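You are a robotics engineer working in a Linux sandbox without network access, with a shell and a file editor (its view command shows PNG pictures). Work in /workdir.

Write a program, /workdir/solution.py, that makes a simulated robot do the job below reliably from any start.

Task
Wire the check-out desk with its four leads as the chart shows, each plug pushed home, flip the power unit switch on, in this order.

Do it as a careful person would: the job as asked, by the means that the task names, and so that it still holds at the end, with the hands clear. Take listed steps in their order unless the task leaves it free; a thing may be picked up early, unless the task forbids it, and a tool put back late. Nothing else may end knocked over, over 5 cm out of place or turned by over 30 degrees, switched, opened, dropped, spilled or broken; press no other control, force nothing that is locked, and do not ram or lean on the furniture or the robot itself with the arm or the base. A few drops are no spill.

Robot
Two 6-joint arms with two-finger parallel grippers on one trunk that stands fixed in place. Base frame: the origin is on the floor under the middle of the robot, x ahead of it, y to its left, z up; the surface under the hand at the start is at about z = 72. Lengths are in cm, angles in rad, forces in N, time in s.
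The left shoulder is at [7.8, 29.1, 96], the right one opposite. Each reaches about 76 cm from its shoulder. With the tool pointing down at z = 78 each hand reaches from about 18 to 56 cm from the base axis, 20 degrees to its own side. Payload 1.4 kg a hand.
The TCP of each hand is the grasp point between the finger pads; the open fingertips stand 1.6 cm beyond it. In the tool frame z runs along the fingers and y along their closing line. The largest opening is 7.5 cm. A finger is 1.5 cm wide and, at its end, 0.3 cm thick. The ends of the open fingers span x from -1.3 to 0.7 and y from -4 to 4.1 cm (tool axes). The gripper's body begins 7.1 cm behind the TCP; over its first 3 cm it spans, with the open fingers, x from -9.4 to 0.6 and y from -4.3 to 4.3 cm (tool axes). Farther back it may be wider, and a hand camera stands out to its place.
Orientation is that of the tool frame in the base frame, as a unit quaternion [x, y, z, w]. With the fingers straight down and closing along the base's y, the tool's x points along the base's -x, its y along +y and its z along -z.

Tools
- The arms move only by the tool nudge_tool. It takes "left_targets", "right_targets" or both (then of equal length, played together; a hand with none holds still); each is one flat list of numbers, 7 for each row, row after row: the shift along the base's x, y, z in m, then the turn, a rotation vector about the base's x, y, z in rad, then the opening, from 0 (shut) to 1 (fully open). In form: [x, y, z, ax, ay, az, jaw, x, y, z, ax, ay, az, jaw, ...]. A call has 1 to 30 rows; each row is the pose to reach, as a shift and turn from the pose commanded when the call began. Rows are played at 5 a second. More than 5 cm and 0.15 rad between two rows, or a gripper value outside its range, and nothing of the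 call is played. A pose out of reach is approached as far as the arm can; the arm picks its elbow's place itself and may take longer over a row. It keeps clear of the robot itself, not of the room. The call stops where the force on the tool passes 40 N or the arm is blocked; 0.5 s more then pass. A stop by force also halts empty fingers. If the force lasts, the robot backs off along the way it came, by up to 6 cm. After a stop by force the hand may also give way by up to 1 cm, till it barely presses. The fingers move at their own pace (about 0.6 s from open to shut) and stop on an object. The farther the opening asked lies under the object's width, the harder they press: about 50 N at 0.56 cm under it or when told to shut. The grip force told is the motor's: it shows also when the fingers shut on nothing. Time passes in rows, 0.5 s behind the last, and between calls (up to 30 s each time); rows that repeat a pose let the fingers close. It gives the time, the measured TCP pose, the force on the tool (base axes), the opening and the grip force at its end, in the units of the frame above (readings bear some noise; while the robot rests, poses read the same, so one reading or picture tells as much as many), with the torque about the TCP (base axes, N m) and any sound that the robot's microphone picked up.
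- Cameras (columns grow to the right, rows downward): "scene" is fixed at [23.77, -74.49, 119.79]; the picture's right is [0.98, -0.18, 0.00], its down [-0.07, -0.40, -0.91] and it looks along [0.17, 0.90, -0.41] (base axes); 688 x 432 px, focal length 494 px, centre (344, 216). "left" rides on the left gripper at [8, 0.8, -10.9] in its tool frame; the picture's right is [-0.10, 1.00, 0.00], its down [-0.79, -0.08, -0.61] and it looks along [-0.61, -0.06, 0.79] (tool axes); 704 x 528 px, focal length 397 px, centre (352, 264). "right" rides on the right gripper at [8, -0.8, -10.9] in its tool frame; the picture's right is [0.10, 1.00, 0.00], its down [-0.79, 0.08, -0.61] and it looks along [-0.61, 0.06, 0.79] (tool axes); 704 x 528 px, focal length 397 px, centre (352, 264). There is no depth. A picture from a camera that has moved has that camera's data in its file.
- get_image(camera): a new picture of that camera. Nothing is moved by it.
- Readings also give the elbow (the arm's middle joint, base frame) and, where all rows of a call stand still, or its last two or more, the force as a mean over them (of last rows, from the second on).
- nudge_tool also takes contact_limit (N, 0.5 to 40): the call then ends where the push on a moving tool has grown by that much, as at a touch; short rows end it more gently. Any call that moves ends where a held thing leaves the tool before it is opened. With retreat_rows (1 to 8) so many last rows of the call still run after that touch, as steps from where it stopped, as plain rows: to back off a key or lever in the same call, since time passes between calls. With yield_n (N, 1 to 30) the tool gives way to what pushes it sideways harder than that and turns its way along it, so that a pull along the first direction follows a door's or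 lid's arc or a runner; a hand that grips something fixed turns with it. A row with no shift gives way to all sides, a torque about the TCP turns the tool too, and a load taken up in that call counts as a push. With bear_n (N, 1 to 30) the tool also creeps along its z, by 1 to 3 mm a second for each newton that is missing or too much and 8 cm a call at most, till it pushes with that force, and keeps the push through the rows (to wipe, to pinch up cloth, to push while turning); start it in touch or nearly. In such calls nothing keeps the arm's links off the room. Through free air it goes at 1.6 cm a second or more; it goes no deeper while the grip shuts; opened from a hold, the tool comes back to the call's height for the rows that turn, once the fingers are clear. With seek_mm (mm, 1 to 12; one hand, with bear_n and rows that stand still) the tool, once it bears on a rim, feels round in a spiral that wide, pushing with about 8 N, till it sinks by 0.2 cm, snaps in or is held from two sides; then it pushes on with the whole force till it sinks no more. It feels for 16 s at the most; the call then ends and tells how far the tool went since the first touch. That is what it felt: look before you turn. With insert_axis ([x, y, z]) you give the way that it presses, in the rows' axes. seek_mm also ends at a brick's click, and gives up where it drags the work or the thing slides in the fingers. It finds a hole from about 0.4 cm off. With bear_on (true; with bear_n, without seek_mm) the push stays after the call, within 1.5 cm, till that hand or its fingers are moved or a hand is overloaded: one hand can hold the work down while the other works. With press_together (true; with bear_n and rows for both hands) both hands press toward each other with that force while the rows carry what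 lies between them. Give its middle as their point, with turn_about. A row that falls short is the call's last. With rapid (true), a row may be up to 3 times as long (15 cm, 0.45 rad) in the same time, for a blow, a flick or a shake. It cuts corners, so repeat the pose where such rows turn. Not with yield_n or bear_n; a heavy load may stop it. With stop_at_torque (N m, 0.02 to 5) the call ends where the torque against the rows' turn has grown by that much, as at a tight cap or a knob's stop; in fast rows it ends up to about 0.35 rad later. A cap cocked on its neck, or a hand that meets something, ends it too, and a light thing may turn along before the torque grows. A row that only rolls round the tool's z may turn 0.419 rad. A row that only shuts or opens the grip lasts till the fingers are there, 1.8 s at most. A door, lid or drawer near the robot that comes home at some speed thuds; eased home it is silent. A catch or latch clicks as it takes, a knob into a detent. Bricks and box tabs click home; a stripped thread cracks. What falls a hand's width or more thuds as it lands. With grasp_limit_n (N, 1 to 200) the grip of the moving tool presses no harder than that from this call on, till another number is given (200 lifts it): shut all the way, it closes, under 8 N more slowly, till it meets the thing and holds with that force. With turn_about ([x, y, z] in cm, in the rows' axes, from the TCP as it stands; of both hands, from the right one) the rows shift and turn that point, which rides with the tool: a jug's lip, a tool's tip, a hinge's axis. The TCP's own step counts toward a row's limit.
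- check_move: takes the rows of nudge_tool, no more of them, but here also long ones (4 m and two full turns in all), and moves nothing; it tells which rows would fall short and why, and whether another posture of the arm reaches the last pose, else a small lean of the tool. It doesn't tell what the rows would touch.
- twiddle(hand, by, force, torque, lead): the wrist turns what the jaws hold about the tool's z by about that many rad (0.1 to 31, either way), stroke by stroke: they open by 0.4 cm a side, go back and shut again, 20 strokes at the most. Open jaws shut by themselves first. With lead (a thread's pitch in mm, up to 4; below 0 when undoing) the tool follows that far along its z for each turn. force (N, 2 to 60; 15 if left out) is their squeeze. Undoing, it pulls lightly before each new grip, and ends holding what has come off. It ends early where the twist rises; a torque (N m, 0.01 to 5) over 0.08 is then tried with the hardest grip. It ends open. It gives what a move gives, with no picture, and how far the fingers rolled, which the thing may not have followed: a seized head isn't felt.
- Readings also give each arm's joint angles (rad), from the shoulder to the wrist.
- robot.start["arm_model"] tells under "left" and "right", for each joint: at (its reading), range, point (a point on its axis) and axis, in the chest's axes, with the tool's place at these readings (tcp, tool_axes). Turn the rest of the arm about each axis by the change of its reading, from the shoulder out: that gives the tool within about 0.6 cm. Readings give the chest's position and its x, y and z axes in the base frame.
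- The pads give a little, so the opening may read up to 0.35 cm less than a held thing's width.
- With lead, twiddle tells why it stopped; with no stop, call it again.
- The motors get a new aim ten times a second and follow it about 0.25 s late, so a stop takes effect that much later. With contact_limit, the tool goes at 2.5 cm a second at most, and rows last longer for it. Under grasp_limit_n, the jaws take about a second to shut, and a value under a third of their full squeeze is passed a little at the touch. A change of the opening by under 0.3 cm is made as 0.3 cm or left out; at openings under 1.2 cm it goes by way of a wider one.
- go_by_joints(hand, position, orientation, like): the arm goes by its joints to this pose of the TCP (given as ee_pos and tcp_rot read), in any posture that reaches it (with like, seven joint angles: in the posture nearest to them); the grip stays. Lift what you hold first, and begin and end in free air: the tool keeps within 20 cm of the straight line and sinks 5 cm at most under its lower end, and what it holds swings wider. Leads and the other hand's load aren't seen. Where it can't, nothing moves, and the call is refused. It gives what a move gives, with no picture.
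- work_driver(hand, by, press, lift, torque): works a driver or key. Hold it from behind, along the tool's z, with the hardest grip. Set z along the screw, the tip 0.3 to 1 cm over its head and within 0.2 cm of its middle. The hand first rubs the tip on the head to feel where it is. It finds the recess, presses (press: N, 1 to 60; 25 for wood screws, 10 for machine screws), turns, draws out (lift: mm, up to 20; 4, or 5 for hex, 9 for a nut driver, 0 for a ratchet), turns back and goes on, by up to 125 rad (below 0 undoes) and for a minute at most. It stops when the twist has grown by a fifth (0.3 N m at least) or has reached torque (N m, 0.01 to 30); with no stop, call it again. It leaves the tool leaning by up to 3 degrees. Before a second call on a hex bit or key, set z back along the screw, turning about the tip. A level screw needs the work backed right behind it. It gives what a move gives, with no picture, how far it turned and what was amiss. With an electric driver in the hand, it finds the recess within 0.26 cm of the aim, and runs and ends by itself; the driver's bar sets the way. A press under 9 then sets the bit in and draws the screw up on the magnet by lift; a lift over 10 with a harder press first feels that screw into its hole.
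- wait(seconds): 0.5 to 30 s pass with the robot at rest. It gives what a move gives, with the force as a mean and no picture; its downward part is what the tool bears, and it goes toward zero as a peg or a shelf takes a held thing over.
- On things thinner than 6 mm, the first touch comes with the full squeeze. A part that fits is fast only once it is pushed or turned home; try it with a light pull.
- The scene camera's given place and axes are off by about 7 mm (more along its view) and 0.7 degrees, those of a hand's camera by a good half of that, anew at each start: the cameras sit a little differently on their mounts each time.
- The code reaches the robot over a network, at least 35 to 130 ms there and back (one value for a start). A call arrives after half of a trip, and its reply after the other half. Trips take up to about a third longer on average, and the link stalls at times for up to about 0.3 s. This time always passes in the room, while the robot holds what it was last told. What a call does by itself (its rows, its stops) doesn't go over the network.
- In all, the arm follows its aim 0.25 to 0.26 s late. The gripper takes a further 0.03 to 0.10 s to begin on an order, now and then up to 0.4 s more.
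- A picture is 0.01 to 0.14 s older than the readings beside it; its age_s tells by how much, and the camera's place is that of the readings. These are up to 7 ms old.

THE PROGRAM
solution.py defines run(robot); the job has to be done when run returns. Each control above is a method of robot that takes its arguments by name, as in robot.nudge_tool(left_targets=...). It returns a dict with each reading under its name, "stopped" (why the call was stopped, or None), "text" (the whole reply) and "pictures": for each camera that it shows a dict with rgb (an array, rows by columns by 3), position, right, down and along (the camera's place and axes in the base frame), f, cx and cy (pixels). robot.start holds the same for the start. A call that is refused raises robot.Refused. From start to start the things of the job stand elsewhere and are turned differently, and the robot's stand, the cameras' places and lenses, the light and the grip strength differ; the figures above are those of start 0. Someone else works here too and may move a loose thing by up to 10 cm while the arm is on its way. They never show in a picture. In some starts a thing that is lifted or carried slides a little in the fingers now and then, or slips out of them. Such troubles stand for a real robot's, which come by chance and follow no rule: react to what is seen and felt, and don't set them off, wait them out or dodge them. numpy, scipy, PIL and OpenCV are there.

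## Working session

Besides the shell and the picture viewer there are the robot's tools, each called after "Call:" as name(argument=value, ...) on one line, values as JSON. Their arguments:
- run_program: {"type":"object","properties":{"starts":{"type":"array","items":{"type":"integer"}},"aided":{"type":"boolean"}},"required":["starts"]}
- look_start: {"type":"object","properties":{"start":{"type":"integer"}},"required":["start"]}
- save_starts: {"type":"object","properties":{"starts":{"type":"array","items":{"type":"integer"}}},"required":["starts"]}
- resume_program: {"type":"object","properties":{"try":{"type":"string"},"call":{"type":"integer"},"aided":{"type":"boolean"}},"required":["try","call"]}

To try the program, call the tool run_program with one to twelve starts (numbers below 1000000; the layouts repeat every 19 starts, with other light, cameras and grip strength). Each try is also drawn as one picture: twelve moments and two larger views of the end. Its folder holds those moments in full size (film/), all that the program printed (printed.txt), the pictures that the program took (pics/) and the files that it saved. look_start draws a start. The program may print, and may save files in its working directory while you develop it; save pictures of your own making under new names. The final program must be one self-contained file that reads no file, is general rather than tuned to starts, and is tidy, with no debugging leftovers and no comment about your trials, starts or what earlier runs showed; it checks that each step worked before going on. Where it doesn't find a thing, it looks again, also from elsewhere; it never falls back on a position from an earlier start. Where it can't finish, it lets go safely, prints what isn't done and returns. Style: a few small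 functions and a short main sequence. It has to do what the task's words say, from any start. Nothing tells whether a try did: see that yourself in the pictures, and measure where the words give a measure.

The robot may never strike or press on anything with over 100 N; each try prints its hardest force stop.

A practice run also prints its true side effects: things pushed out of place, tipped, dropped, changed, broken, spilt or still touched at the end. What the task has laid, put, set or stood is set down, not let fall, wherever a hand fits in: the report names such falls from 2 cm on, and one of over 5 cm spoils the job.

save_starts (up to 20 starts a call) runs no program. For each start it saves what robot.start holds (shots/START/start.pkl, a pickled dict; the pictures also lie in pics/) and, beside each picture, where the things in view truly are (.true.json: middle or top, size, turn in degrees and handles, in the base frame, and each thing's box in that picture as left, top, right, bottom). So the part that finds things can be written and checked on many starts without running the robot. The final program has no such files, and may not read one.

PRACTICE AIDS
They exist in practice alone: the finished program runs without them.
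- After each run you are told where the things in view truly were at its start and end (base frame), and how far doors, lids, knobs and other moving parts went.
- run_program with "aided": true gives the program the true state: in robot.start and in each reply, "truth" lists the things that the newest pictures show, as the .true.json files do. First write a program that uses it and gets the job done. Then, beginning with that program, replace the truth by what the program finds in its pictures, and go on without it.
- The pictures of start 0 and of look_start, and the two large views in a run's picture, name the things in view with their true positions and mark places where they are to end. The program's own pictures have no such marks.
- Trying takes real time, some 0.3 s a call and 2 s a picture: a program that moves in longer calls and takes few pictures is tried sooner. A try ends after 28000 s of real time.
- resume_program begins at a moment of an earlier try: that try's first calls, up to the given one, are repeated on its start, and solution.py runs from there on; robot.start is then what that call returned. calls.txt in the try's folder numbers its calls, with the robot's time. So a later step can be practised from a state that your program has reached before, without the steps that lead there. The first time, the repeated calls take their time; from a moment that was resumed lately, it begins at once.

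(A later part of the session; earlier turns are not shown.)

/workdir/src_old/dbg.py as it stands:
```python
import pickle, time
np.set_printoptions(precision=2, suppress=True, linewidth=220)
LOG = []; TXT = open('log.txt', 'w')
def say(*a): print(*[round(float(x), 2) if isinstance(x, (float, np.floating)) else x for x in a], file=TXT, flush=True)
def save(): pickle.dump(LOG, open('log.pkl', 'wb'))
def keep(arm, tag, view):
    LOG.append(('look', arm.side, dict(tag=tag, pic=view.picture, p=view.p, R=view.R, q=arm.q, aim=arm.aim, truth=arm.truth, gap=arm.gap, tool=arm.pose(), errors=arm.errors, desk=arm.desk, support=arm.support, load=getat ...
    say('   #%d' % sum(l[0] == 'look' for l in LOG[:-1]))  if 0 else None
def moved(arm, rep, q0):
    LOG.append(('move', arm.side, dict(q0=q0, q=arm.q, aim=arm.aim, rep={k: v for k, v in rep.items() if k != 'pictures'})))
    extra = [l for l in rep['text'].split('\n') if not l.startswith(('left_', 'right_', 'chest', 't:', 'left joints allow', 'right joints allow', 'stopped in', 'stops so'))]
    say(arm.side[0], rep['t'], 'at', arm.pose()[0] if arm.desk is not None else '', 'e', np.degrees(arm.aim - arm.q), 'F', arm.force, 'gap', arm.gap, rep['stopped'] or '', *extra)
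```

```bash
cd /workdir && cat src/f_job.py
```

```text
# ---------------------------------------------------------------- the job

CHART = {'grey': ('TERMINAL SCAN', 'SCANNER USB'), 'blue': ('TERMINAL PRINT', 'PRINTER USB'),
         'yellow': ('ROUTER LAN', 'TERMINAL NET'), 'black': ('POWER DC OUT', 'TERMINAL DC IN')}
HANDOVER = -14.3
HOVER = 5.2
# Each step takes the plug for a socket to a parking place at this y, or plugs it in (None).
# The long leads cross the desk end by end, so that no cord is pulled taut, covers a waiting
# plug or is hooked through another.
STEPS = [('TERMINAL PRINT', None), ('PRINTER USB', None), ('POWER DC OUT', 2.8),
         ('SCANNER USB', -2.8), ('TERMINAL NET', None), ('ROUTER LAN', None),
         ('TERMINAL SCAN', HANDOVER), ('TERMINAL DC IN', 15), ('SCANNER USB', 28),
         ('TERMINAL SCAN', -2.8), ('SCANNER USB', None), ('POWER DC OUT', HANDOVER),
         ('TERMINAL SCAN', None), ('TERMINAL DC IN', None), ('POWER DC OUT', None)]
REST = {'left': np.array([-11, 28, 14]), 'right': np.array([-11, -35, 14])}
SWEEP = {'left': (2, 13, 23, 33), 'right': (-8, -18, -28, -38)}
ROCKER = np.array([4.3, -37.5, 3.3])


class Job:
    def __init__(self, robot):
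        self.arms = [Arm(robot, 'right'), Arm(robot, 'left')]
        self.plugs = {socket: Plug(colour, socket) for colour in CHART for socket in CHART[colour]}
        self.busy, self.grip, self.switched_on = None, None, False

    def use(self, arm):
        """Send the other arm to its resting place."""
        if self.busy not in (arm, None):
            self.busy.go(REST[self.busy.side], hand_turn(15))
        self.busy = arm

    def find_desk(self):
        for arm, y in zip(self.arms, (-20, 20)):
            arm.desk = self.arms[0].desk
            for tilt, shift in ((20, 0), (10, -8), (20, 5), (0, -12)):
                arm.go(np.array([33, y + shift * np.sign(y), 91]) - arm.desk, hand_turn(tilt))
                if arm.find_desk():
                    break
            else:
                raise Trouble(f'the {arm.side} hand did not find the desk')
            say('desk', arm.side, arm.desk, np.degrees(arm.errors))  # dbg
            arm.go(REST[arm.side], hand_turn(15))

    def sweep(self, arm, tilt, x, z, opening):
        """Views of the arm's half of the desk."""
        self.use(arm)
        views = []
        for y in SWEEP[arm.side]:
            arm.go(np.array([x - arm.desk[0], y, z]), hand_turn(tilt), opening)
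            views.append(arm.look())
        return views

    def find_fingers(self):
        for arm in self.arms:
            if not any(arm.find_fingers(self.sweep(arm, tilt, 29, 11, FULL_GAP)) for tilt in (-5, -12)):
                raise Trouble(f'the {arm.side} camera did not find the fingertips')

    def loose(self, colour):
        return [plug for plug in self.plugs.values() if plug.colour == colour and not plug.seated()]

    def survey(self, colours, first=False):
        """Look over the whole desk for the loose plugs of these colours."""
        seen = {colour: [] for colour in colours}
        loose = {c: [self.plugs[s] for s in CHART[c]] if first else self.loose(c) for c in colours}
        for (tilt, x, z), arm in itertools.product(((-5, 29, 11), (-15, 26, 9), (5, 33, 7)),
                                                   sorted(self.arms, key=lambda a: a is not self.busy)):
            for view, colour in itertools.product(self.sweep(arm, tilt, x, z, 0), colours):
                seen[colour] += find_plugs(view, colour)
            best = {colour: distinct(seen[colour])[:len(loose[colour])] for colour in colours}
            say('SURVEY', *[f'{c[:3]} {q:.2f} {p[:2]} {np.degrees(np.arctan2(R[1, 0], R[0, 0])):.0f};' for c in colours for q, p, R in distinct(seen[c])])  # dbg
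            if all(len(best[colour]) == len(loose[colour]) for colour in colours):
                break
        for colour in colours:
            order = min(itertools.permutations(loose[colour], len(best[colour])), key=lambda plugs: sum(
                length(plug.p - p) ** 2 for plug, (_, p, _) in zip(plugs, best[colour])))
            for plug, (_, p, R) in zip(order, best[colour]):
                plug.p, plug.R = p, R
        if any(len(best[colour]) < len(loose[colour]) for colour in colours):
            raise Trouble('a plug is not to be seen')

    def spot(self, grip, away):
        """Look for the plug near its last place."""
        arm, plug = grip.arm, grip.plug
        arm.go(*grip.grasp(away), grip.opening)
        found = find_plugs(arm.look(), plug.colour)
        say('   spot', plug.p, *[f'{q:.2f} {p[:2]} {np.degrees(np.arctan2(R[1, 0], R[0, 0])):.0f};' for q, p, R in found])  # dbg
        found = [(p, R) for _, p, R in found
                 if min(self.loose(plug.colour), key=lambda other: length(other.p - p)) is plug]
        if found:
            plug.p, plug.R = min(found, key=lambda pose: length(pose[0] - plug.p))
            note(colour=plug.colour, p=plug.p, R=plug.R, share=0)  # dbg
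        return bool(found)

    def inspect(self, arm, plug):
        """Look whether the plug sticks in its socket, and how far it is from home."""
        self.use(arm)
        arm.go(plug.seat + (-2, 0, 7), hand_turn(25))
        view = arm.look()
        p, R, share = fit_plug(view, tones(view), plug.colour, plug.seat - .2 * X, LEVEL,
                               (.5, .05, .05, .01, .03, .03), (9, 5, 3, 2))
        note(colour=plug.colour, p=p, R=R, share=share)  # dbg
        say('   inspect', plug.socket, share, p - plug.seat)  # dbg
        plug.snapped &= bool(share > .35 and p[0] > plug.seat[0] - .3)
        plug.home = plug.snapped
        if share > .35:
            plug.p, plug.R = p, R
        elif plug.seated():
            plug.p = plug.lying_at(-5, plug.seat[1])

    def arms_for(self, y):
        return self.arms[::-1] if y + self.arms[0].desk[1] > 0 else self.arms

    def grips(self, arm, plug):
        """The grips by which the arm can lift the plug, the one for plugging in first."""
        for flip, tilt in ((0, 30), (0, 15), (0, 0), (0, -15), (0, -30), (180, 0), (180, 15)):
            for lean, swerve in itertools.product((0, 10, 18), (0, 12, -12, 25, -25)):
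                hand = plug.R.T @ turn(X * np.radians(lean)) @ hand_turn(
                    tilt, plug.heading() + np.radians(flip + swerve))
                grip = Grip(arm, plug, hand, (tilt, lean) == (30, 0) and abs(swerve) < 20)
                poses = [grip.grasp(HOVER), grip.grasp()]
                if all(arm.fits(*pose) for pose in poses):
                    self.use(arm)
                    if arm.reaches(poses):
                        grip.label = flip, tilt, lean, swerve  # dbg
                        yield grip
                    break

    def places(self, plug, y):
        """Free places to lay the plug down on its way to y, the best first."""
        places = [plug.lying_at(x, at + shift) for at in (y, HANDOVER, min(plug.p[1], 30))
                  for shift in (0, 1.5, -1.5, 3, -3) for x in (-5, -7.5, -10.5, -13, -16)]
        others = [other.p for other in self.plugs.values() if other is not plug]
        free = [place for place in places if (abs(place - others)[:, :2] > (5, 3.6)).any(1).all()]
        return sorted(free, key=lambda place: abs(place[1] - y) - place[0])

    def plan(self, plug, parking):
        """A grip, and the place and turn to which it takes the plug."""
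        y = plug.seat[1] if parking is None else parking
        arms = self.arms_for((plug.p[1] + y) / 2)
        for arm in arms if parking is None else ():
            grip = next(self.grips(arm, plug), None)
            if grip and grip.exact and arm.reaches(grip.route(plug.seat) + [grip.tool_for(plug.seat)]):
                return grip, plug.seat, LEVEL
        grips = {}
        for R in LEVEL, turn(Z * plug.heading() / 2):
            for place, arm in itertools.product(self.places(plug, y), arms):
                if length(place - plug.p) < 1.5 and length(turn_of(R.T @ plug.R)) < .2:
                    continue
                if arm not in grips:
                    grips[arm] = list(itertools.islice(self.grips(arm, plug), 3))
                for grip in grips[arm]:
                    poses = grip.route(place, R) + [grip.tool_for(place, R)]
                    if all(arm.fits(*pose) for pose in poses):
                        self.use(arm)
                        if arm.reaches(poses):
                            return grip, place, R
        raise Trouble(f'no hand can move the {plug.colour} plug')

    def approach(self, plug, parking):
        """Bring a hand over the plug, wherever it has got to. Gives what plan gives."""
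        for _ in range(6):
            plan = grip, place, _ = self.plan(plug, parking)
            say('  plan', grip.arm.side, grip.label, 'from', plug.p, round(np.degrees(plug.heading())), 'to', place)  # dbg
            self.use(grip.arm)
            last_p, last_R = plug.p, plug.R
            if not any(self.spot(grip, away) for away in (HOVER, HOVER, HOVER + 1.5)):
                self.survey([plug.colour])
            elif length(plug.p - last_p) < .8 and length(turn_of(plug.R.T @ last_R)) < .12:
                return plan
        raise Trouble(f'the {plug.colour} plug is not where it was seen')

    def push_again(self, plug):
        """Push a plug home that sticks in its socket."""
        arm = self.arms_for(plug.seat[1])[0]
        self.inspect(arm, plug)
        if plug.seated() and not plug.home:
            self.grip = Grip(arm, plug, hand_turn(30), True)
            arm.go(*self.grip.grasp(HOVER), self.grip.opening)
            self.grip.take()
            self.grip.push_home()
            self.finish()

    def finish(self):
        grip, self.grip = self.grip, None
        grip.release()
        self.inspect(grip.arm, grip.plug)

    def advance(self, plug, parking):
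        """Take the plug as far toward its parking place or socket as one grip allows."""
        grip, place, R = self.approach(plug, parking)
        self.grip = grip
        grip.take()
        for pose in grip.route(place, R):
            grip.go(*pose, 2)
        if place is plug.seat:
            grip.insert()
            self.finish()
        else:
            grip.put_down(place, R)
            self.grip = None

    def let_go(self):
        """Lay down what a hand holds, and lift the hand clear."""
        grip, self.grip = self.grip, None
        if grip is None:
            return
        arm, plug = grip.arm, grip.plug
        at_socket = grip.nose()[0] > -.3 and abs(grip.nose()[2]) < 1
        try:
            if grip.holds():
                grip.withdraw()
                plug.p, plug.R = grip.pose()
                R = turn(Z * plug.heading())
                place = min((place for place in self.places(plug, plug.p[1])
                             if arm.fits(*grip.tool_for(place, R))),
                            key=lambda place: length(place - plug.p), default=None)
                if place is not None:
                    grip.go(*grip.tool_for(place + 2.8 * Z, R), 1)
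                    return grip.put_down(place, R)
        except Trouble:
            pass
        grip.release()
        plug.p = plug.lying_at(*plug.p[:2])
        if at_socket:
            self.inspect(arm, plug)

    def step(self, plug, parking):
        """Park the plug at this y, or with None plug it in."""
        troubles = 0
        for _ in range(12):
            if plug.home or troubles > (6 if parking is None else 2) or (
                    parking is not None and abs(plug.p[1] - parking) < 3.2 and plug.p[0] > -8):
                return
            try:
                self.let_go()
                if plug.seated():
                    self.push_again(plug)
                else:
                    self.advance(plug, parking)
            except Trouble as trouble:
                troubles += 1
                say('TROUBLE', trouble)  # dbg
                print(f'{plug.socket}: {trouble}')

    def unwired(self):
        return [plug for plug in self.plugs.values() if not plug.home]

    def wire(self):
        for socket, parking in STEPS:
            say('STEP', socket, parking)  # dbg
            self.step(self.plugs[socket], parking)
            self.let_go()
        for _ in range(3):
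            for plug in sorted(self.plugs.values(), key=lambda plug: -plug.seat[1]):
                self.inspect(self.arms_for(plug.seat[1])[0], plug)
            if not self.unwired():
                return
            for plug in self.unwired():
                self.step(plug, None)
                self.let_go()
        raise Trouble('not every plug stays home')

    def rocker(self, arm):
        """Whether the rocker is on: then its face tilts away, and it looks shorter."""
        arm.go(ROCKER + (-6.3, 0, 10.5), hand_turn(30), 0)
        view = arm.look()
        rgb = view.flatten(view.picture['rgb'], ROCKER + (4, 2.5, 0), -Y / 20, -X / 20, (100, 150))
        red = rgb[..., 0] > 1.8 * rgb[..., 1:].max(-1) + 8
        rows = np.nonzero(red.sum(1) > 15)[0]
        if len(rows) < 40:
            raise Trouble('the switch is not to be seen')
        say('rocker', np.ptp(rows) / 20)  # dbg
        return np.ptp(rows) / 20 < 4.2

    def switch_on(self):
        arm, R = self.arms[0], hand_turn(42)
        self.use(arm)
        for ahead in (.7, .9, .5, None):
            self.switched_on = self.rocker(arm)
            if self.switched_on or ahead is None:
                return
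            over = ROCKER + ahead * X - R @ FINGERTIP
            for height in (5, 2.2, 1.4, .9, .5, .1, -.4):
                if arm.go(over + height * Z, R, stride=2 if height > 2 else .5, free=height > 1).get('heard'):
                    break
                arm.look()
            arm.go(over + 5 * Z, R, stride=1.5, free=False)


def distinct(sightings):
    """The best sighting of each plug, the best first."""
    kept = []
    for sighting in sorted(sightings, key=lambda sighting: -sighting[0]):
        if all(length(sighting[1] - other[1]) > 2.5 for other in kept):
            kept.append(sighting)
    return kept


def run(robot):
    job = Job(robot)
    try:
        job.find_desk()
        job.find_fingers()
        job.survey(list(CHART), first=True)
        job.wire()
        job.switch_on()
    except Trouble as trouble:
        print(f'Stopped: {trouble}.')
    finally: save()  # dbg
    try:
        job.let_go()
        job.use(None)
    except Trouble as trouble:
        print(f'A hand could not be cleared: {trouble}.')
    for plug in job.unwired():
        print(f'Not done: the {plug.colour} plug is not home in {plug.socket}.')
    print('The desk is wired and switched on.' if job.switched_on else 'Not done: the switch is off.')
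```

```bash
cd /workdir && cat src/a_head.py src/dbg.py src/d_arm.py
```

```text
"""Wire the check-out desk by its chart, then switch the power unit on.

Lengths are in cm. Places are in the desk frame: the base's axes, with the origin in the plane
of the socket panels, at the terminal's middle and at the height of the sockets. Each hand
finds itself in that frame by the lettering on the panels.
"""
import itertools

import cv2
import numpy as np
from scipy.optimize import least_squares
from scipy.spatial.transform import Rotation

DESK = -3.0
X, Y, Z = np.eye(3)

# name, y, light case, lettering height, sockets (label, y, kind, lettering height)
DEVICES = [
    ('SCANNER', 34.5, False, .87, [('USB', 34.5, 'usb', .85)]),
    ('PRINTER', 21.8, True, .974, [('USB', 21.8, 'usb', .85)]),
    ('TERMINAL', 0, False, .827, [('PRINT', 8.4, 'usb', .874), ('SCAN', 2.8, 'usb', .847),
                                  ('DC IN', -2.8, 'dc', .851), ('NET', -8.4, 'lan', .878)]),
    ('ROUTER', -23, True, .936, [('LAN', -20.2, 'lan', .868), ('WAN', -25.8, 'lan', .838)]),
    ('POWER', -37.5, False, .94, [('DC OUT', -37.5, 'dc', .737)])]
SOCKETS = {f'{name} {label}': y for name, *_, ports in DEVICES for label, y, *_ in ports}
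HOLES = {'usb': (1.36, .6), 'lan': (1.34, .95)}

# length, width and height of each plug's body, and how deep its tip goes into a socket
BODY = {'grey': np.array([3.2, 1.78, 1.28]), 'blue': np.array([3.2, 1.78, 1.28]),
        'yellow': np.array([3.2, 1.77, 1.43]), 'black': np.array([3.2, 1.34, 1.26])}
TIP = {'grey': .9, 'blue': .9, 'yellow': 1.22, 'black': .95}


class Trouble(Exception):
    """A step went wrong in a way that calls for a fresh look."""


def turn(vector):
    return Rotation.from_rotvec(vector).as_matrix()


def turn_of(matrix):
    return Rotation.from_matrix(matrix).as_rotvec()


def length(vector):
    return np.linalg.norm(vector, axis=-1)


def ramp(value, zero, one):
    return np.clip((value - zero) / (one - zero), 0, 1)


def peak(before, at, after):
    """Offset of a maximum from the middle one of three samples."""
    return np.clip((after - before) / (2 * (2 * at - before - after) + 1e-9), -1, 1)


def sample(image, pixels):
    return cv2.remap(image, pixels[..., 0].astype('f4'), pixels[..., 1].astype('f4'),
                     cv2.INTER_LINEAR)


class View:
    """A picture, and the pose of its camera."""

    def __init__(self, picture, p, R, fingertips=None):
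        self.picture, self.p, self.R, self.f = picture, p, R, picture['f']
        self.fingertips = fingertips
        self.centre = np.array([picture['cx'], picture['cy']]) - .5

    def pixels(self, points):
        local = (points - self.p) @ self.R
        return local[..., :2] / np.maximum(local[..., 2:], .1) * self.f + self.centre

    def moved(self, change):
        return View(self.picture, self.p + change[:3], turn(change[3:]) @ self.R)

    def shows(self, pixels, margin):
        size = np.array(self.picture['rgb'].shape[1::-1])
        return ((pixels > margin) & (pixels < size - margin)).all(-1)

    def clear(self, pixels):
        """Whether these pixels are clear of the hand, whose fingers widen toward the last rows."""
        columns, rows = np.moveaxis(pixels, -1, 0)
        clear = rows < 385
        widening = .7 + .08 * length(self.fingertips[0] - self.fingertips[1])
        for side, (column, row) in zip((1, -1), self.pixels(self.fingertips)):
            out, behind = side * (columns - column), rows - row
            clear &= (behind < -6) | (out < -10) | (out > 14 + widening * behind)
        return clear

    def flatten(self, image, corner, right, down, size):
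        """The image as it lies on a plane, given by a corner and the steps of one pixel."""
        lens = np.array([[self.f, 0, self.centre[0]], [0, self.f, self.centre[1]], [0, 0, 1]])
        plane = np.c_[right, down, corner + (right + down) / 2 - self.p]
        return cv2.warpPerspective(image, lens @ self.R.T @ plane, size,
                                   flags=cv2.INTER_CUBIC | cv2.WARP_INVERSE_MAP)


import pickle, time, sys
np.set_printoptions(precision=2, suppress=True, linewidth=220)
LOG = []; TXT = open('log.txt', 'w'); COUNT = [0]
def say(*a): print(*[round(float(x), 2) if isinstance(x, (float, np.floating)) else x for x in a], file=TXT, flush=True)
def save(): pickle.dump(LOG, open('log.pkl', 'wb'))
def keep(arm, view, best, before):
    f = sys._getframe(2); tag = f.f_code.co_name + '<' + f.f_back.f_code.co_name
    pic = dict(view.picture); pic['rgb'] = cv2.imencode('.jpg', pic['rgb'], [1, 97, cv2.IMWRITE_JPEG_SAMPLING_FACTOR, cv2.IMWRITE_JPEG_SAMPLING_FACTOR_444])[1]
    LOG.append(('look', arm.side, dict(tag=tag, pic=pic, p=view.p, R=view.R, tips=view.fingertips, q=arm.q, aim=arm.aim, truth=arm.truth, gap=arm.gap, tool=arm.pose(), errors=arm.errors, desk=arm.desk, support=best[2] if best else 0)))
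    say(' look #%d' % COUNT[0], arm.side[0], tag, best[2] if best else 0, 'tcp', arm.pose()[0], 'surprise', arm.pose()[0] - before); COUNT[0] += 1
def note(**k): [l for l in LOG if l[0] == 'look'][-1][2].setdefault('notes', []).append(k)
def moved(arm, rep, q0):
    LOG.append(('move', arm.side, dict(q0=q0, q=arm.q, aim=arm.aim, rep={k: v for k, v in rep.items() if k not in ('pictures', 'truth')})))
    extra = [l for l in rep['text'].split('\n') if not l.startswith(('left_', 'right_', 'chest', 't:', 'left joints allow', 'right joints allow', 'stopped in', 'stops so', 'hardest'))]
    say(arm.side[0], rep['t'], 'at', arm.pose()[0], 'e', np.degrees(arm.aim - arm.q), 'F', arm.force, 'gap', arm.gap, *(['!!'] if rep['stopped'] or extra else []), rep['stopped'] or '', *extra)

# ---------------------------------------------------------------- the arms

JOINTS = [0, 1, 3, 4, 5, 6]
STIFFNESS = np.array([80, 80, 80, 10, 10, 10.])
FRICTION = np.radians([.45, 1.3, .9, .85, .55, .65])
FULL_GAP = 7.5
FINGERTIP = np.array([.6, 0, 1.55])
# corners of the gripper's body and of the camera, in the tool frame
HAND = np.r_[BOX * [5, 4.3, 1.5] + [-4.4, 0, -8.6], BOX * [1.5, 3, 1.5] + [8, 0, -10.9]]
WRIST_RADIUS = 3.4
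WINDOW = 41.4


def hand_turn(tilt, heading=0.):
    """The tool's axes with the fingers tilted by degrees from straight down toward a heading."""
    return turn(Z * heading) @ turn(-Y * np.radians(tilt)) @ np.diag([-1., 1, -1])


def camera_of(picture):
    axes = np.c_[picture['right'], picture['down'], picture['along']]
    return np.array(picture['position'], float), Rotation.from_matrix(axes).as_matrix()


class Chain:
    """An arm's kinematics in the base frame."""

    def __init__(self, start, side):
        model, chest = start['arm_model'][side], np.array(start['chest position'])
        self.zero, self.range = np.array(model['at'])[JOINTS], np.array(model['range'])[JOINTS]
        self.points = np.array(model['point'])[JOINTS] + chest
        axes = np.array(model['axis'])[JOINTS]
        self.axes = axes / length(axes)[:, None]
        self.tcp = np.array(model['tcp']) + chest
        self.tool = Rotation.from_matrix(np.array(model['tool_axes']).T).as_matrix()

    def links(self, q):
        """Places and axes of the joints, and the tool's pose."""
        R, shift, axes, points = np.eye(3), np.zeros(3), [], []
        for axis, point, angle in zip(self.axes, self.points, q - self.zero):
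            axes.append(R @ axis)
            points.append(R @ point + shift)
            step = turn(axis * angle)
            shift, R = shift + R @ (point - step @ point), R @ step
        return np.array(points), np.array(axes), R @ self.tcp + shift, R @ self.tool

    def forward(self, q, offset=np.zeros(3)):
        """Place and axes of a point of the tool, and their Jacobian."""
        points, axes, p, R = self.links(q)
        p = p + R @ offset
        return p, R, np.c_[np.cross(axes, p - points), axes].T

    def inverse(self, p, R, q):
        for _ in range(40):
            at, axes, jacobian = self.forward(q)
            error = np.r_[p - at, turn_of(R @ axes.T)]
            if abs(error).max() < 1e-5:
                return q
            step = np.linalg.solve(jacobian, error)
            q = q + step / max(1, abs(step).max() / .3)
        raise Trouble('a pose is out of reach')


class Arm:
    """One arm, with running estimates of its joints' errors and lags and of the desk's place."""

    def __init__(self, robot, side):
        self.robot, self.side, self.chain = robot, side, Chain(robot.start, side)
        self.read(robot.start)
        self.aim, self.seen_at, self.opening = self.q, self.q, FULL_GAP
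        p, R, _ = self.chain.forward(self.q)
        eye, axes = camera_of(robot.start['pictures'][side])
        self.eye, self.eye_axes = R.T @ (eye - p), R.T @ axes
        self.read_eye = self.eye
        self.errors, self.desk = np.zeros(6), np.array([47., 10, 75])
        self.doubt = np.diag(np.r_[np.radians([1, 1.5, 1.5, 3, 2, 2]), 3, 3, 1] ** 2)
        self.sag, self.friction = np.zeros(6), FRICTION

    def read(self, reply):
        def reading(name):
            return np.array(reply[f'{self.side}_{name}'], float)

        axes = Rotation.from_quat(reading('tcp_rot')).as_matrix()
        self.q = self.chain.inverse(reading('ee_pos'), axes, reading('joint angles')[JOINTS])
        self.gap = float(reading('finger_gap'))
        self.force = reading('ft_force')  # dbg

    def pose(self, offset=np.zeros(3)):
        p, R, _ = self.chain.forward(self.q + self.errors, offset)
        return p - self.desk, R

    def joints_for(self, p, R):
        return self.chain.inverse(p + self.desk, R, self.q + self.errors) - self.errors

    def view(self, picture):
        p, R = self.pose()
        tips = p + (FINGERTIP + np.outer([.5, -.5], Y) * self.gap) @ R.T
        return View(picture, p + R @ self.eye, R @ self.eye_axes, tips)

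    def sensitivity(self):
        jacobian = self.chain.forward(self.q + self.errors, self.eye)[2]
        return np.c_[jacobian, -np.eye(6)[:, :3]]

    def locate(self, picture, reach):
        H = self.sensitivity()
        return locate(self.view(picture), H @ self.doubt @ H.T, reach)

    def learn(self, picture, change, left_over):
        """Take a located picture into the estimate."""
        H = self.sensitivity()
        before = H @ self.doubt @ H.T
        gain = self.doubt @ H.T @ np.linalg.inv(before)
        target = self.view(picture).moved(change)
        for _ in range(3):
            step = gain @ change
            self.errors, self.desk = self.errors + step[:6], self.desk + step[6:]
            now = self.view(picture)
            change = np.r_[target.p - now.p, turn_of(target.R @ now.R.T)]
        self.doubt = self.doubt - gain @ (before - left_over) @ gain.T

    def picture(self):
        reply = self.robot.get_image(camera=self.side)
        self.truth = reply.get('truth')  # dbg
        picture = reply['pictures'][self.side]
        eye, axes = camera_of(picture)
        R = axes @ self.eye_axes.T
        self.q = self.chain.inverse(eye - R @ self.read_eye, R, self.q)
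        return picture

    def look(self):
        """A new view, placed by the panels as far as they show."""
        picture = self.picture()
        drift = np.radians(.1) + .005 * length(self.q - self.seen_at)
        self.doubt = self.doubt + np.diag(np.r_[np.full(6, drift), .003, .003, .003] ** 2)
        self.seen_at = self.q
        fits = [self.locate(picture, 0)]
        if fits[0] is None or fits[0][2] < 15:
            fits.append(self.locate(picture, 3))
        best = max(filter(None, fits), key=lambda fit: fit[2], default=None)
        before = self.pose()[0]  # dbg
        if best:
            self.learn(picture, *best[:2])
        keep(self, self.view(picture), best, before)  # dbg
        return self.view(picture)

    def fits(self, p, R):
        """Whether the joints allow this pose, clear of the desk, the devices and the window."""
        try:
            q = self.joints_for(p, R)
        except Trouble:
            return False
        x, y, z = (p + HAND @ R.T).T
        wrist = self.chain.links(q + self.errors)[0][4] - self.desk
        return ((abs(q - self.chain.range.mean(1)) < np.ptp(self.chain.range, axis=1) / 2 - .04).all()
                and max(*y, wrist[1] + WRIST_RADIUS) < WINDOW and min(z) > DESK + 1.8
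                and (x < .55 * np.maximum(z - 7, 0) - .3).all())

    def reaches(self, poses):
        """Whether the arm can go through these poses, with some room toward the robot."""
        if not all(self.fits(p, R) for p, R in poses):
            return False
        rows = self.rows([self.joints_for(p - .6 * X, R) for p, R in poses], self.opening, np.inf)
        reply = self.robot.check_move(**{f'{self.side}_targets': np.ravel(rows).tolist()})
        if 'every row is in reach' not in reply['text']: say('  check', self.side[0], len(poses), poses[-1][0], reply['text'][:130])  # dbg
        return 'every row is in reach' in reply['text']

    def rows(self, aims, opening, stride):
        """Rows that lead from the present aim through these aims, given in joint angles."""
        first_p, first_R, _ = self.chain.forward(self.aim)
        last_p, last_R, rows = first_p, first_R, []
        for aim in aims:
            p, R, _ = self.chain.forward(aim)
            twist = turn_of(R @ last_R.T)
            count = int(max(length(p - last_p), 25 * length(twist)) / stride) + 1
            for part in np.arange(1, count + 1) / count:
                rows.append([*(last_p + (p - last_p) * part - first_p) / 100,
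                             *turn_of(turn(twist * part) @ last_R @ first_R.T), opening / FULL_GAP])
            last_p, last_R = p, R
        return rows

    def send(self, aims, opening=None, stride=3., hold=2):
        """Lead the arm's aim along straight lines, in one call."""
        opening = self.opening if opening is None else opening
        while len(rows := self.rows(aims, opening, stride)) + hold > 30:
            stride *= 1.1
        rows += rows[-1:] * hold
        q0 = self.q  # dbg
        try:
            reply = self.robot.nudge_tool(**{f'{self.side}_targets': np.ravel(rows).tolist()})
        except self.robot.Refused as refusal:
            raise Trouble(f'a move was refused: {refusal}')
        self.read(reply)
        self.opening = opening
        self.aim = self.q if reply['stopped'] or 'out of reach' in reply['text'] else aims[-1]
        moved(self, reply, q0)  # dbg
        return reply

    def drive(self, q, opening=None, stride=3., free=True):
        """Bring the joints to these angles, with each one's aim ahead by its lag.

        In free air the lags are corrected by how far each joint has missed.
        """
        way = np.sign(q - self.q) * (abs(q - self.q) > np.radians(.04))
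        aim = np.where(way, q + self.sag + way * self.friction,
                       self.q + self.sag + .7 * (self.aim - self.q - self.sag))
        LOG.append(('go', self.side, dict(q0=self.q, aim0=self.aim, want=q, aim=aim, stride=stride, free=free, sag=self.sag, friction=self.friction)))  # dbg
        reply = self.send([aim], opening, stride)
        if reply['stopped']:
            raise Trouble(reply['stopped'])
        if free and self.aim is aim:
            miss = np.clip(q - self.q, -.02, .02) * abs(way)
            self.sag = np.clip(self.sag + .55 * miss, -.07, .07)
            self.friction = np.clip(self.friction + .25 * way * miss, FRICTION / 3, 2 * FRICTION)
        return reply

    def go(self, p, R, opening=None, stride=3., free=True):
        return self.drive(self.joints_for(p, R), opening, stride, free)

    def relax(self, opening):
        """Work the fingers in place, with no push in any direction."""
        self.send([self.q + self.sag], opening, hold=3)

    def shifted(self, q, point, shift):
        """Joint angles near q that shift a point of the tool, with the soft wrist kept still."""
        jacobian = self.chain.forward(q + self.errors, point)[2]
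        return q + np.r_[np.linalg.solve(jacobian[:3, :3], shift), 0, 0, 0]

    def pushing(self, point, shift, force, torque=np.zeros(3)):
        """The aim that shifts a point of the tool and presses it ahead (N, and N m about it)."""
        q = self.shifted(self.q, point, shift)
        way = np.clip((self.shifted(q, point, X) - q) / .004, -1, 1)
        load = np.r_[force / 100, 0, 0, torque] @ self.chain.forward(q + self.errors, point)[2]
        return q + self.sag + way * self.friction + load / STIFFNESS

    def find_desk(self):
        """Try places for the desk, the likeliest first, until the panels agree with one."""
        picture, guess, best = self.picture(), self.desk, None
        for x, y in sorted(itertools.product(range(-6, 7, 3), range(-20, 21, 5)), key=length):
            self.desk = guess + (x, y, 0)
            fit = self.locate(picture, 4)
            if fit and fit[2] >= 12 and (best is None or fit[2] > best[0][2]):
                best = fit, self.desk
            if best and best[0][2] >= 22:
                break
        self.desk = best[1] if best else guess
        if best:
            self.learn(picture, *best[0][:2])
        return best is not None

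    def find_fingers(self, views):
        """Correct the camera's place on the hand by the tips of the open fingers in these views."""
        greys = [cv2.cvtColor(view.picture['rgb'], cv2.COLOR_RGB2GRAY) for view in views]
        grey = np.max(greys, 0).astype('f4')
        view = View(views[0].picture, self.eye, self.eye_axes)
        tips = FINGERTIP + np.outer([-3.85, 3.85], Y)
        rays = [view.R @ np.r_[(finger_end(grey, pixel) - view.centre) / view.f, 1]
                for pixel in view.pixels(tips)]
        ranges = np.linalg.lstsq(np.c_[rays[0], -rays[1]], tips[0] - tips[1], rcond=None)[0]
        seen = self.eye + ranges[:, None] * rays
        shift = tips.mean(0) - seen.mean(0)
        say('fingers', self.side, shift, seen[0] - seen[1])  # dbg
        if length(shift) > 1.6 or length(seen[0] - seen[1] - tips[0] + tips[1]) > .35:
            return False
        self.eye = self.eye + shift
        self.desk = self.desk + self.pose()[1] @ shift
        self.doubt = self.doubt + np.diag(np.r_[np.radians(np.full(6, .5)), .4, .4, .4] ** 2)
        return True


def finger_end(grey, near):
    """The end of the dark finger that reaches into the picture from its last rows."""
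    left, top = near.round().astype(int) - 48
    window = cv2.GaussianBlur(grey[top:top + 120, left:left + 96], (0, 0), .7)
    level = (np.percentile(window[100:], 12) + np.median(window[:20])) / 2
    dark = cv2.resize(window, None, fx=4, fy=4, interpolation=cv2.INTER_CUBIC) < level
    dark = cv2.morphologyEx(dark.astype('u1'), cv2.MORPH_OPEN, np.ones((5, 5)))
    labels = cv2.connectedComponents(dark)[1]
    finger = np.bincount(labels[-30:].ravel(), dark[-30:].ravel()).argmax()
    rows, columns = np.nonzero(labels == finger)
    return np.array([columns[rows < rows.min() + 8].mean() + .5, rows.min()]) / 4 - .5 + (left, top)
```

```bash
cd /workdir && cat src/e_grip.py src/c_plug.py; cat dev/see.py dev/env.py dev/sum.py dev/ed.py
```

```text
# ---------------------------------------------------------------- handling a plug

LEVEL = np.eye(3)
CARRY_HEIGHT = 1.6
LANE = -8.5
# force and rocking torque of the pushes that drive a plug home
PUSHES = [(22, 0), (24, .25), (26, .4), (30, 0)]
# where a tip tries again, in y and z, after it has missed its socket
SEARCH = [(0, 0), (0, 0), (0, .17), (0, -.17), (.17, 0), (-.17, 0)]


class Plug:
    """One end of a lead: its socket, and where it was last seen."""

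    def __init__(self, colour, socket):
        self.colour, self.socket, self.size = colour, socket, BODY[colour]
        self.seat = np.array([-self.size[0] / 2, SOCKETS[socket], 0])
        self.p, self.R, self.snapped, self.home = self.seat, LEVEL, False, False

    def heading(self):
        return np.arctan2(self.R[1, 0], self.R[0, 0])

    def seated(self):
        """Whether it sticks in its socket, home or not."""
        return self.p[2] > -1 and length(self.p - self.seat) < 1.2

    def lying_at(self, x, y):
        return np.array([x, y, DESK + self.size[2] / 2])


class Grip:
    """A way for an arm to hold a plug; hand is the tool's turn relative to the plug."""

    def __init__(self, arm, plug, hand, exact):
        self.arm, self.plug, self.hand, self.exact = arm, plug, hand, exact
        self.opening = plug.size[1] + 1.4 + 2 * abs(hand[0, 1])
        self.clamp(*self.grasp())

    def grasp(self, away=0.):
        """The tool's pose round the plug, or away from it with the plug in clear view."""
        R = self.plug.R @ self.hand
        lean = abs(R[2, 1]) * (self.opening / 2 + .2)
        tip = self.plug.p - .7 * np.cross(R[:, 1], Z) + (.15 - self.plug.size[2] / 2 + lean) * Z
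        return tip - R @ (FINGERTIP + away * np.array([.5, 0, .87])), R

    def clamp(self, p, R):
        """Note how the plug sits between pads that close on it with the tool at this pose."""
        self.offset = R.T @ (self.plug.p - p) * [1, 0, 1]
        ahead = R.T @ self.plug.R[:, 0] * [1, 0, 1]
        ahead, side = ahead / length(ahead), Y * np.sign(self.hand[1, 1])
        self.axes = np.c_[ahead, side, np.cross(ahead, side)]

    def pose(self):
        p, R = self.arm.pose(self.offset)
        return p, R @ self.axes

    def tool_for(self, p, R=LEVEL):
        tool = R @ self.axes.T
        return p - tool @ self.offset, tool

    def route(self, place, R=LEVEL):
        """The tool's poses that carry the plug to above a place, behind the parked plugs."""
        x, y, _ = self.plug.p
        lane, lifted = min(LANE, place[0]), self.plug.R @ self.hand @ self.axes
        stops = [(x, y, lifted)]
        if abs(place[1] - y) > 4:
            stops += [(lane, y, lifted)] * int(x > lane + 1) + [(lane, place[1], R)]
        stops.append((min(place[0], -5), place[1], R))
        return [self.tool_for(np.array([x, y, CARRY_HEIGHT]), R) for x, y, R in stops]

    def holds(self):
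        return -.35 < self.arm.gap - self.plug.size[1] < .15

    def check(self):
        if not self.holds():
            raise Trouble(f'the fingers do not hold the {self.plug.colour} plug')

    def go(self, p, R, stride, free=True):
        """Move the tool with the plug in it."""
        self.arm.go(p, R, stride=stride, free=free)
        self.check()

    def measure(self, spread, least=.35):
        """Look how the plug sits in the fingers."""
        view = self.arm.look()
        p, R, share = fit_plug(view, tones(view), self.plug.colour, *self.pose(), spread, (6, 4, 2, 2))
        p0, R0 = self.pose(); note(colour=self.plug.colour, p0=p0, R0=R0, p=p, R=R, share=share)  # dbg
        say('   measure', share, R0.T @ (p - p0), np.degrees(turn_of(R0.T @ R)), 'offset', self.offset)  # dbg
        if share > least:
            tool_p, tool_R = self.arm.pose()
            self.offset, self.axes = tool_R.T @ (p - tool_p), tool_R.T @ R

    def take(self):
        p, R = self.grasp()
        for height, stride in ((2, 2), (.6, 1), (0, .5)):
            self.arm.go(p + height * Z, R, self.opening, stride, free=height > 0)
            self.arm.look()
        say('   grasp miss', self.arm.pose()[0] - p)  # dbg
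        self.arm.relax(0)
        self.check()
        self.arm.look()
        self.clamp(*self.arm.pose())
        self.measure((.2, .1, .04, .01, .02, .01))

    def release(self):
        self.plug.p, self.plug.R = self.pose()
        self.arm.relax(self.plug.size[1] + 1.2)
        p, R = self.arm.pose()
        self.arm.go(p + 2 * Z, R, stride=1, free=False)
        self.arm.go(p + 7 * Z, R)

    def put_down(self, place, R=LEVEL):
        for height, stride in ((1.2, 1.5), (.4, .6), (0, .4)):
            self.arm.look()
            self.go(*self.tool_for(place + height * Z, R), stride, free=height > 0)
        say('   put miss', self.pose()[0] - place)  # dbg
        self.release()
        self.plug.p, self.plug.R = place, R

    def point(self):
        """The end of the plug's tip, in the tool frame."""
        return self.offset + (self.plug.size[0] / 2 + TIP[self.plug.colour]) * self.axes[:, 0]

    def nose(self):
        return self.arm.pose(self.point())[0]

    def line_up(self, mouth):
        """Bring the tip just short of a place on the panel, in steps that all lead ahead.

        The wrist is set at the outset, such that the plug is straight when it is well in.
        """
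        arm, point = self.arm, self.point()
        centre = mouth - length(point - self.offset) * X
        for _ in range(3):
            for gap in (1.9, 1.2):
                straight = arm.joints_for(*self.tool_for(centre + .6 * X))
                arm.drive(arm.shifted(straight, point, -(gap + .6) * X), stride=.8)
                self.check()
                arm.look()
            for _ in range(10):
                way = mouth - self.nose()
                say('   line', -way, np.degrees(turn_of(self.pose()[1])))  # dbg
                if way[0] < .27 and length(way[1:]) < .09 or way[0] < .1:
                    break
                arm.drive(arm.shifted(arm.q, point, [min(.3, way[0] / 2), *way[1:]]), stride=.15)
                arm.look()
            if length(way[1:]) < .13:
                return

    def press(self, mouth, force, wiggle=0):
        """Press the plug straight in, rocking it by a torque, and ease off."""
        way, depth = mouth - self.nose(), TIP[self.plug.colour]
        entry = [(at, 0) for at in np.arange(.1 - way[0], .1, .1)] + [(.2, .7), (.3, 1.5), (.5, 2.5)]
        steps = [(at, push) for at, push in entry if at + way[0] > 0]
        steps += [(depth, push) for push in np.arange(4, force, 3)]
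        rocking = (Z, Z, -Z, -Z, Y, Y, -Y, -Y, 0 * Y) if wiggle else [Y] * 3
        steps += [(depth, force, wiggle * axis) for axis in rocking]
        steps += [(depth, push) for push in (*np.arange(force - 5, 3, -5), 2)]
        reply = self.arm.send([self.arm.pushing(self.point(), way + at * X, *load)
                               for at, *load in steps], stride=3)
        self.plug.snapped |= 'snap' in str(reply.get('heard'))
        self.check()
        self.arm.look()
        say('   pressed', force, 'nose', self.nose() - self.plug.seat * Y, np.degrees(turn_of(self.pose()[1])).round(1), reply.get('heard'))  # dbg

    def withdraw(self):
        """Draw the tip straight back, clear of the panel."""
        p, R = self.arm.pose()
        for way in (1, 2, 3.5, 5):
            if self.nose()[0] > -.6:
                self.go(p - (max(self.nose()[0], 0) + way) * X, R, 1, free=False)

    def insert(self):
        """Find the socket with the tip, and push the plug home."""
        socket = self.plug.seat * Y
        self.go(*self.tool_for(socket - 4.6 * X), 1)  # dbg
        self.arm.look()  # dbg
        self.measure((.2, .05, .2, .01, .06, .01), 2)  # dbg
        self.plug.snapped = False
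        for y, z in SEARCH:
            self.line_up(socket + (0, y, z))
            self.press(socket + (0, y, z), 12)
            if self.nose()[0] > .16:
                self.push_home()
            if self.plug.snapped or self.nose()[0] > .55:
                return
            sight = self.offset - self.arm.eye
            self.offset = self.offset - sight / (sight @ self.axes[:, 0]) * self.nose()[0] * .5
            self.withdraw()
        raise Trouble(f'the tip did not find {self.plug.socket}')

    def push_home(self):
        for force, wiggle in PUSHES:
            if not self.plug.snapped and self.nose()[0] > .16:
                self.press(self.nose() * (Y + Z), force, wiggle)

# ---------------------------------------------------------------- seeing plugs

ROUNDING = .17
BOX = np.array(list(itertools.product((-1, 1), repeat=3)))


def tones(view):
    """The picture's colours as multiples of the desk's colour."""
    rgb = cv2.GaussianBlur(view.picture['rgb'].astype('f4'), (0, 0), .7) + 2
    x, y = np.mgrid[-32:-2:.7, -42:38:.7].reshape(2, -1)
    pixels = view.pixels(np.c_[x, y, np.full_like(x, DESK)])
    pixels = pixels[view.shows(pixels, 1) & view.clear(pixels)]
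    if len(pixels) < 20:
        raise Trouble('the desk is not in view')
    colours = sample(rgb, pixels[None])[0]
    warmth = colours[:, 0] / colours[:, 2]
    return rgb / np.median(colours[warmth >= np.percentile(warmth, 35)], 0)


def likeness(tone, colour, sides=True):
    """From 0 to 1: how much each tone looks like a lead of this colour."""
    tone = np.maximum(tone, .01)
    light, cool = np.log(tone[..., 1]), np.log(tone[..., 2] / tone[..., 0])
    if colour == 'yellow':
        return ramp(cool, -.4, -.9)
    if colour == 'blue':
        return ramp(cool, .7, 1.05)
    neutral = ramp(cool, .13, .3) * ramp(cool, .95, .7)
    if colour == 'grey':
        return neutral * (ramp(light, -1.2, -.8) if sides else ramp(light, -.5, -.25))
    return np.maximum(neutral * ramp(light, -.25, -.5), sides * ramp(light, -.75, -1.15))


def outline(view, colour, p, R):
    """Points of the plug's core that make its outline, with their outward ways in the picture."""
    corners = BOX * (BODY[colour] / 2 - ROUNDING)
    pixels = view.pixels(p + corners @ R.T)
    hull = cv2.convexHull(pixels.astype('f4'), returnPoints=False).ravel()
    points, normals = [], []
    for a, b in zip(hull, np.roll(hull, -1)):
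        side = pixels[b] - pixels[a]
        normal = side[::-1] * [1, -1] / length(side)
        count = int(length(side) / 2.5) + 2
        points += list(np.linspace(corners[a], corners[b], count))
        normals += [normal * np.sign(normal @ (pixels[a] - pixels.mean(0)))] * count
    points, normals = np.array(points), np.array(normals)
    cord = p - np.outer(BODY[colour][0] / 2 + np.arange(0, 3, .25), R[:, 0])
    apart = length(view.pixels(p + points @ R.T)[:, None] - view.pixels(cord))
    free = (apart > .42 * view.f / length(cord - view.p)).all(1)
    return points[free], normals[free]


def outline_pixels(view, p, R, points, normals):
    places = p + points @ R.T
    return view.pixels(places) + normals * (ROUNDING * view.f / length(places - view.p))[:, None]


def find_edges(view, tone, colour, pixels, normals, reach):
    """How far out along each normal the plug's edge lies, and whether one was found there."""
    steps = np.arange(-reach - 2.5, reach + 2.6, .5)
    lines = pixels[:, None] + steps[:, None] * normals[:, None]
    across = (normals[:, ::-1] * [1, -1])[:, None]
    profile = sum(sample(tone, lines + k * across) for k in (-1, 0, 1)) / 3 + 1e-3
    like = likeness(profile, colour)
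    change, mean = profile[:, 7:-3] - profile[:, 3:-7], profile[:, 7:-3] + profile[:, 3:-7]
    hue = change - mean * ((change * mean).sum(2) / (mean * mean).sum(2))[..., None]
    contrast = np.sqrt(.3 * length(change) ** 2 + 3 * length(hue) ** 2)
    gate = like[:, :-10] * (1.15 - like[:, 10:])
    rows, last = np.arange(len(pixels)), contrast.shape[1] - 2
    at = (contrast * gate).argmax(1)
    for _ in range(3):
        at = np.clip(at, 1, last)
        three = np.array([contrast[rows, at + k] for k in (-1, 0, 1)])
        centre, at = at, at + three.argmax(0) - 1
    found = (at == centre) & (three[1] * gate[rows, centre] > .025) & view.shows(pixels, 4)
    return steps[centre + 5] + .5 * peak(*three), found


def fit_plug(view, tone, colour, p, R, spread, reaches):
    """The plug's pose near p, R by its outline, and the share of the outline that fits."""
    change, spread = np.zeros(6), np.array(spread)

    def pose(change):
        return p + R @ change[:3], R @ turn(change[3:])

    for reach in reaches:
        points, normals = outline(view, colour, *pose(change))
        pixels = outline_pixels(view, *pose(change), points, normals)
        offsets, found = find_edges(view, tone, colour, pixels, normals, reach)

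        def errors(change):
            moved = outline_pixels(view, *pose(change), points, normals) - pixels
            return ((moved * normals).sum(1) - offsets)[found]

        def misfit(change):
            error = errors(change) / max(.6, reach / 4)
            return np.r_[error / (1 + error ** 2 / 2) ** .25 / 1.5, change / spread]

        change = least_squares(misfit, change, method='lm', x_scale=spread).x
    return *pose(change), (abs(errors(change)) < 1).sum() / len(points)


def plug_pattern(colour, heading, scale):
    """Weights, seen from above, that answer to a plug's body with its cord behind it."""
    x, y = -(np.mgrid[:8 * scale + 1, :8 * scale + 1] / scale - 4)
    along = x * np.cos(heading) + y * np.sin(heading)
    across = abs(y * np.cos(heading) - x * np.sin(heading))
    beyond = np.maximum(abs(along) - BODY[colour][0] / 2, across - BODY[colour][1] / 2)
    parts = [(1, ramp(beyond, .05, -.15)),
             (-.8, ramp(beyond, .1, .3) * ramp(beyond, .9, .7) * ramp(across, .55, .75)),
             (.2, ramp(across, .35, .15) * (-along > 1.7) * (-along < 3.8)),
             (-.2, ramp(across, .6, .4) * (along > 3) * (along < 3.9))]
    return sum(weight * part / part.sum() for weight, part in parts).astype('f4')


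def find_plugs(view, colour, scale=6):
    """Quality and pose of each plug of this colour that lies on the desk in clear view."""
    tone = tones(view)
    like = likeness(tone, colour, sides=False).astype('f4')
    like *= view.clear(np.dstack(np.meshgrid(*map(np.arange, like.shape[::-1]))))
    corner = np.array([0, 46, DESK + BODY[colour][2] - .2])
    flat = view.flatten(like, corner, -Y / scale, -X / scale, (92 * scale, 32 * scale)).clip(0, 1)
    headings = np.radians(np.arange(-180, 180, 15))
    scores = np.array([cv2.filter2D(flat, -1, plug_pattern(colour, h, scale),
                                    borderType=cv2.BORDER_CONSTANT) for h in headings])
    best, plugs = scores.max(0), []
    while best.max() > .6:
        column, row = cv2.minMaxLoc(best)[3]
        cv2.circle(best, (column, row), int(2.4 * scale), 0, -1)
        p = np.array([-(row + .5) / scale, corner[1] - (column + .5) / scale,
                      DESK + BODY[colour][2] / 2])
        R = turn(Z * headings[scores[:, row, column].argmax()])
        p, R, share = fit_plug(view, tone, colour, p, R, (.5, .5, .03, .01, .01, .2), (8, 5, 3, 2))
        ends = view.pixels(p + np.outer([-2.5, 2.5], R[:, 0]))
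        body = view.pixels(p + BOX * BODY[colour] / 2 @ R.T)
        if share > .45 and p[0] > -30 and view.shows(ends, 0).all() and view.clear(body).all():
            plugs.append((share + scores[:, row, column].max(), p, R))
    return plugs


# usage: see.py RUN full|fit N N N...
from env import *
L=looks(sys.argv[1]); mode=sys.argv[2]; ids=[int(a) for a in sys.argv[3:]]; ims=[]
for i in ids:
    d=L[i]; v=vw(d)
    if mode=='full': ims.append(crop(v.picture['rgb'],(0,100,704,428),s=.62 if len(ids)>4 else 1,txt=f"#{i} {d['tag']}",gain=1.4))
    elif mode=='mid': ims.append(crop(v.picture['rgb'],(212,200,280,240),s=1.25,txt=f"#{i} {d['tag']}",gain=1.5))
    else:
        n=d['notes'][-1]; ims.append(overlay(v,n['colour'],n['p'],n['R'],r=58,txt=f"#{i} {d['tag'][:9]} {n['share']:.2f}"))
sheet(ims,(3 if len(ids)>4 else 2) if mode=='full' else 4)
import sys; sys.path.insert(0,'/workdir/dev')
from show import *
import glob
for f in('a_head','b_panel','c_plug'): exec(open(f'/workdir/src/{f}.py').read())
np.set_printoptions(precision=2,suppress=True,linewidth=200)
def rundir(run): return glob.glob(f'/workdir/runs/{run}*')[0]
def log(run): return pickle.load(open(rundir(run)+'/log.pkl','rb'))
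def looks(run): return [dict(d,side=s) for k,s,d in log(run) if k=='look']
def vw(d):
    if d['pic']['rgb'].ndim<3: d['pic']['rgb']=cv2.imdecode(d['pic']['rgb'],1)
    return View(d['pic'],d['p'],d['R'],d.get('tips'))
def overlay(v,colour,p,R,r=75,s=3,txt='',gain=1.5):
    t=tones(v); pts,nr=outline(v,colour,p,R); px=outline_pixels(v,p,R,pts,nr); off,f=find_edges(v,t,colour,px,nr,2)
    c=v.pixels(p).round(); im=cv2.getRectSubPix(v.picture['rgb'],(2*r+1,2*r+1),tuple(c))[:,:,::-1]
    im=cv2.convertScaleAbs(cv2.resize(im,None,fx=s,fy=s,interpolation=cv2.INTER_CUBIC),alpha=gain)
    for a,n,o,k in zip(px,nr,off,f):
        cv2.circle(im,tuple(((a+n*o*k-c+r+.5)*s).astype(int)),1,(0,255,0) if k and abs(o)<1 else (0,255,255) if k else (0,0,255),-1)
    im=im[::-1,::-1].copy(); cv2.putText(im,txt,(3,14),0,.5,(0,255,255)); return im
# digest: only what went off the plain path
import sys,glob,re
for d in sorted(glob.glob(f'/workdir/runs/{sys.argv[1]}*'),key=lambda d:int(d.split('start')[-1])):
    T=open(d+'/log.txt').read(); steps=T.split('STEP ')
    print('==',d.split('/')[-1],'| snaps',len(re.findall(r'pressed.*snap',T)),'surveys',T.count('SURVEY'),'|',open(d+'/printed.txt').read().strip().split('\n')[-1][:80])
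    for i,s in enumerate(steps):
        ev=[]; look=''
        for l in s.split('\n')[1:]:
            m=re.match(r' look (#\d+)',l)
            if m: look=m[1]
            l=re.sub(r' +',' ',l).replace('[ ','[')
            if l.startswith('TROUBLE'): ev.append(f'{look} {l[:90]}')
            elif l.startswith('SURVEY') and i: ev.append(f'{look} {l[:70]}')
            elif '!!' in l and not re.search(r'!! heard: (snap|click)$',l): ev.append(f"{look} !!{l.split('!!')[1][:110]}")
            elif l.startswith(' pressed'):
                f=float(l.split()[1]); x=float(re.search(r'\[(\S+)',l)[1])
                if f>22 or (f==12 and x<.3): ev.append(f'{look}{l}'.replace(' None','').replace('nose ',''))
            elif l.startswith(' measure'):
                v=[float(a) for a in re.findall(r'-?\d+\.\d*',l)]
                if v[0]<.35 or max(map(abs,v[1:4]))>.2 or abs(v[5])>5.5: ev.append(f"{look}{l.split('offset')[0]}")
            elif l.startswith(' inspect'):
                v=[float(a) for a in re.findall(r'-?\d+\.\d*',l)]
                if v[0]<.45 or v[1]<-.2: ev.append(look+l)
        if ev: print('  ',s.split('\n')[0][:24].replace('TERMINAL ','') if i else 'setup','::',' | '.join(ev)[:int(sys.argv[2]) if len(sys.argv)>2 else 700])
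def sub(path, *pairs):
    path='/workdir/src/'+path; s=open(path).read()
    for a,b in pairs:
        assert s.count(a)>=1, a
        s=s.replace(a,b)
    open(path,'w').write(s)
def cut(path, start, end, new):
    path='/workdir/src/'+path; s=open(path).read(); a=s.index(start); b=s.index(end,a) if end else len(s)
    open(path,'w').write(s[:a]+new+s[b:])
```

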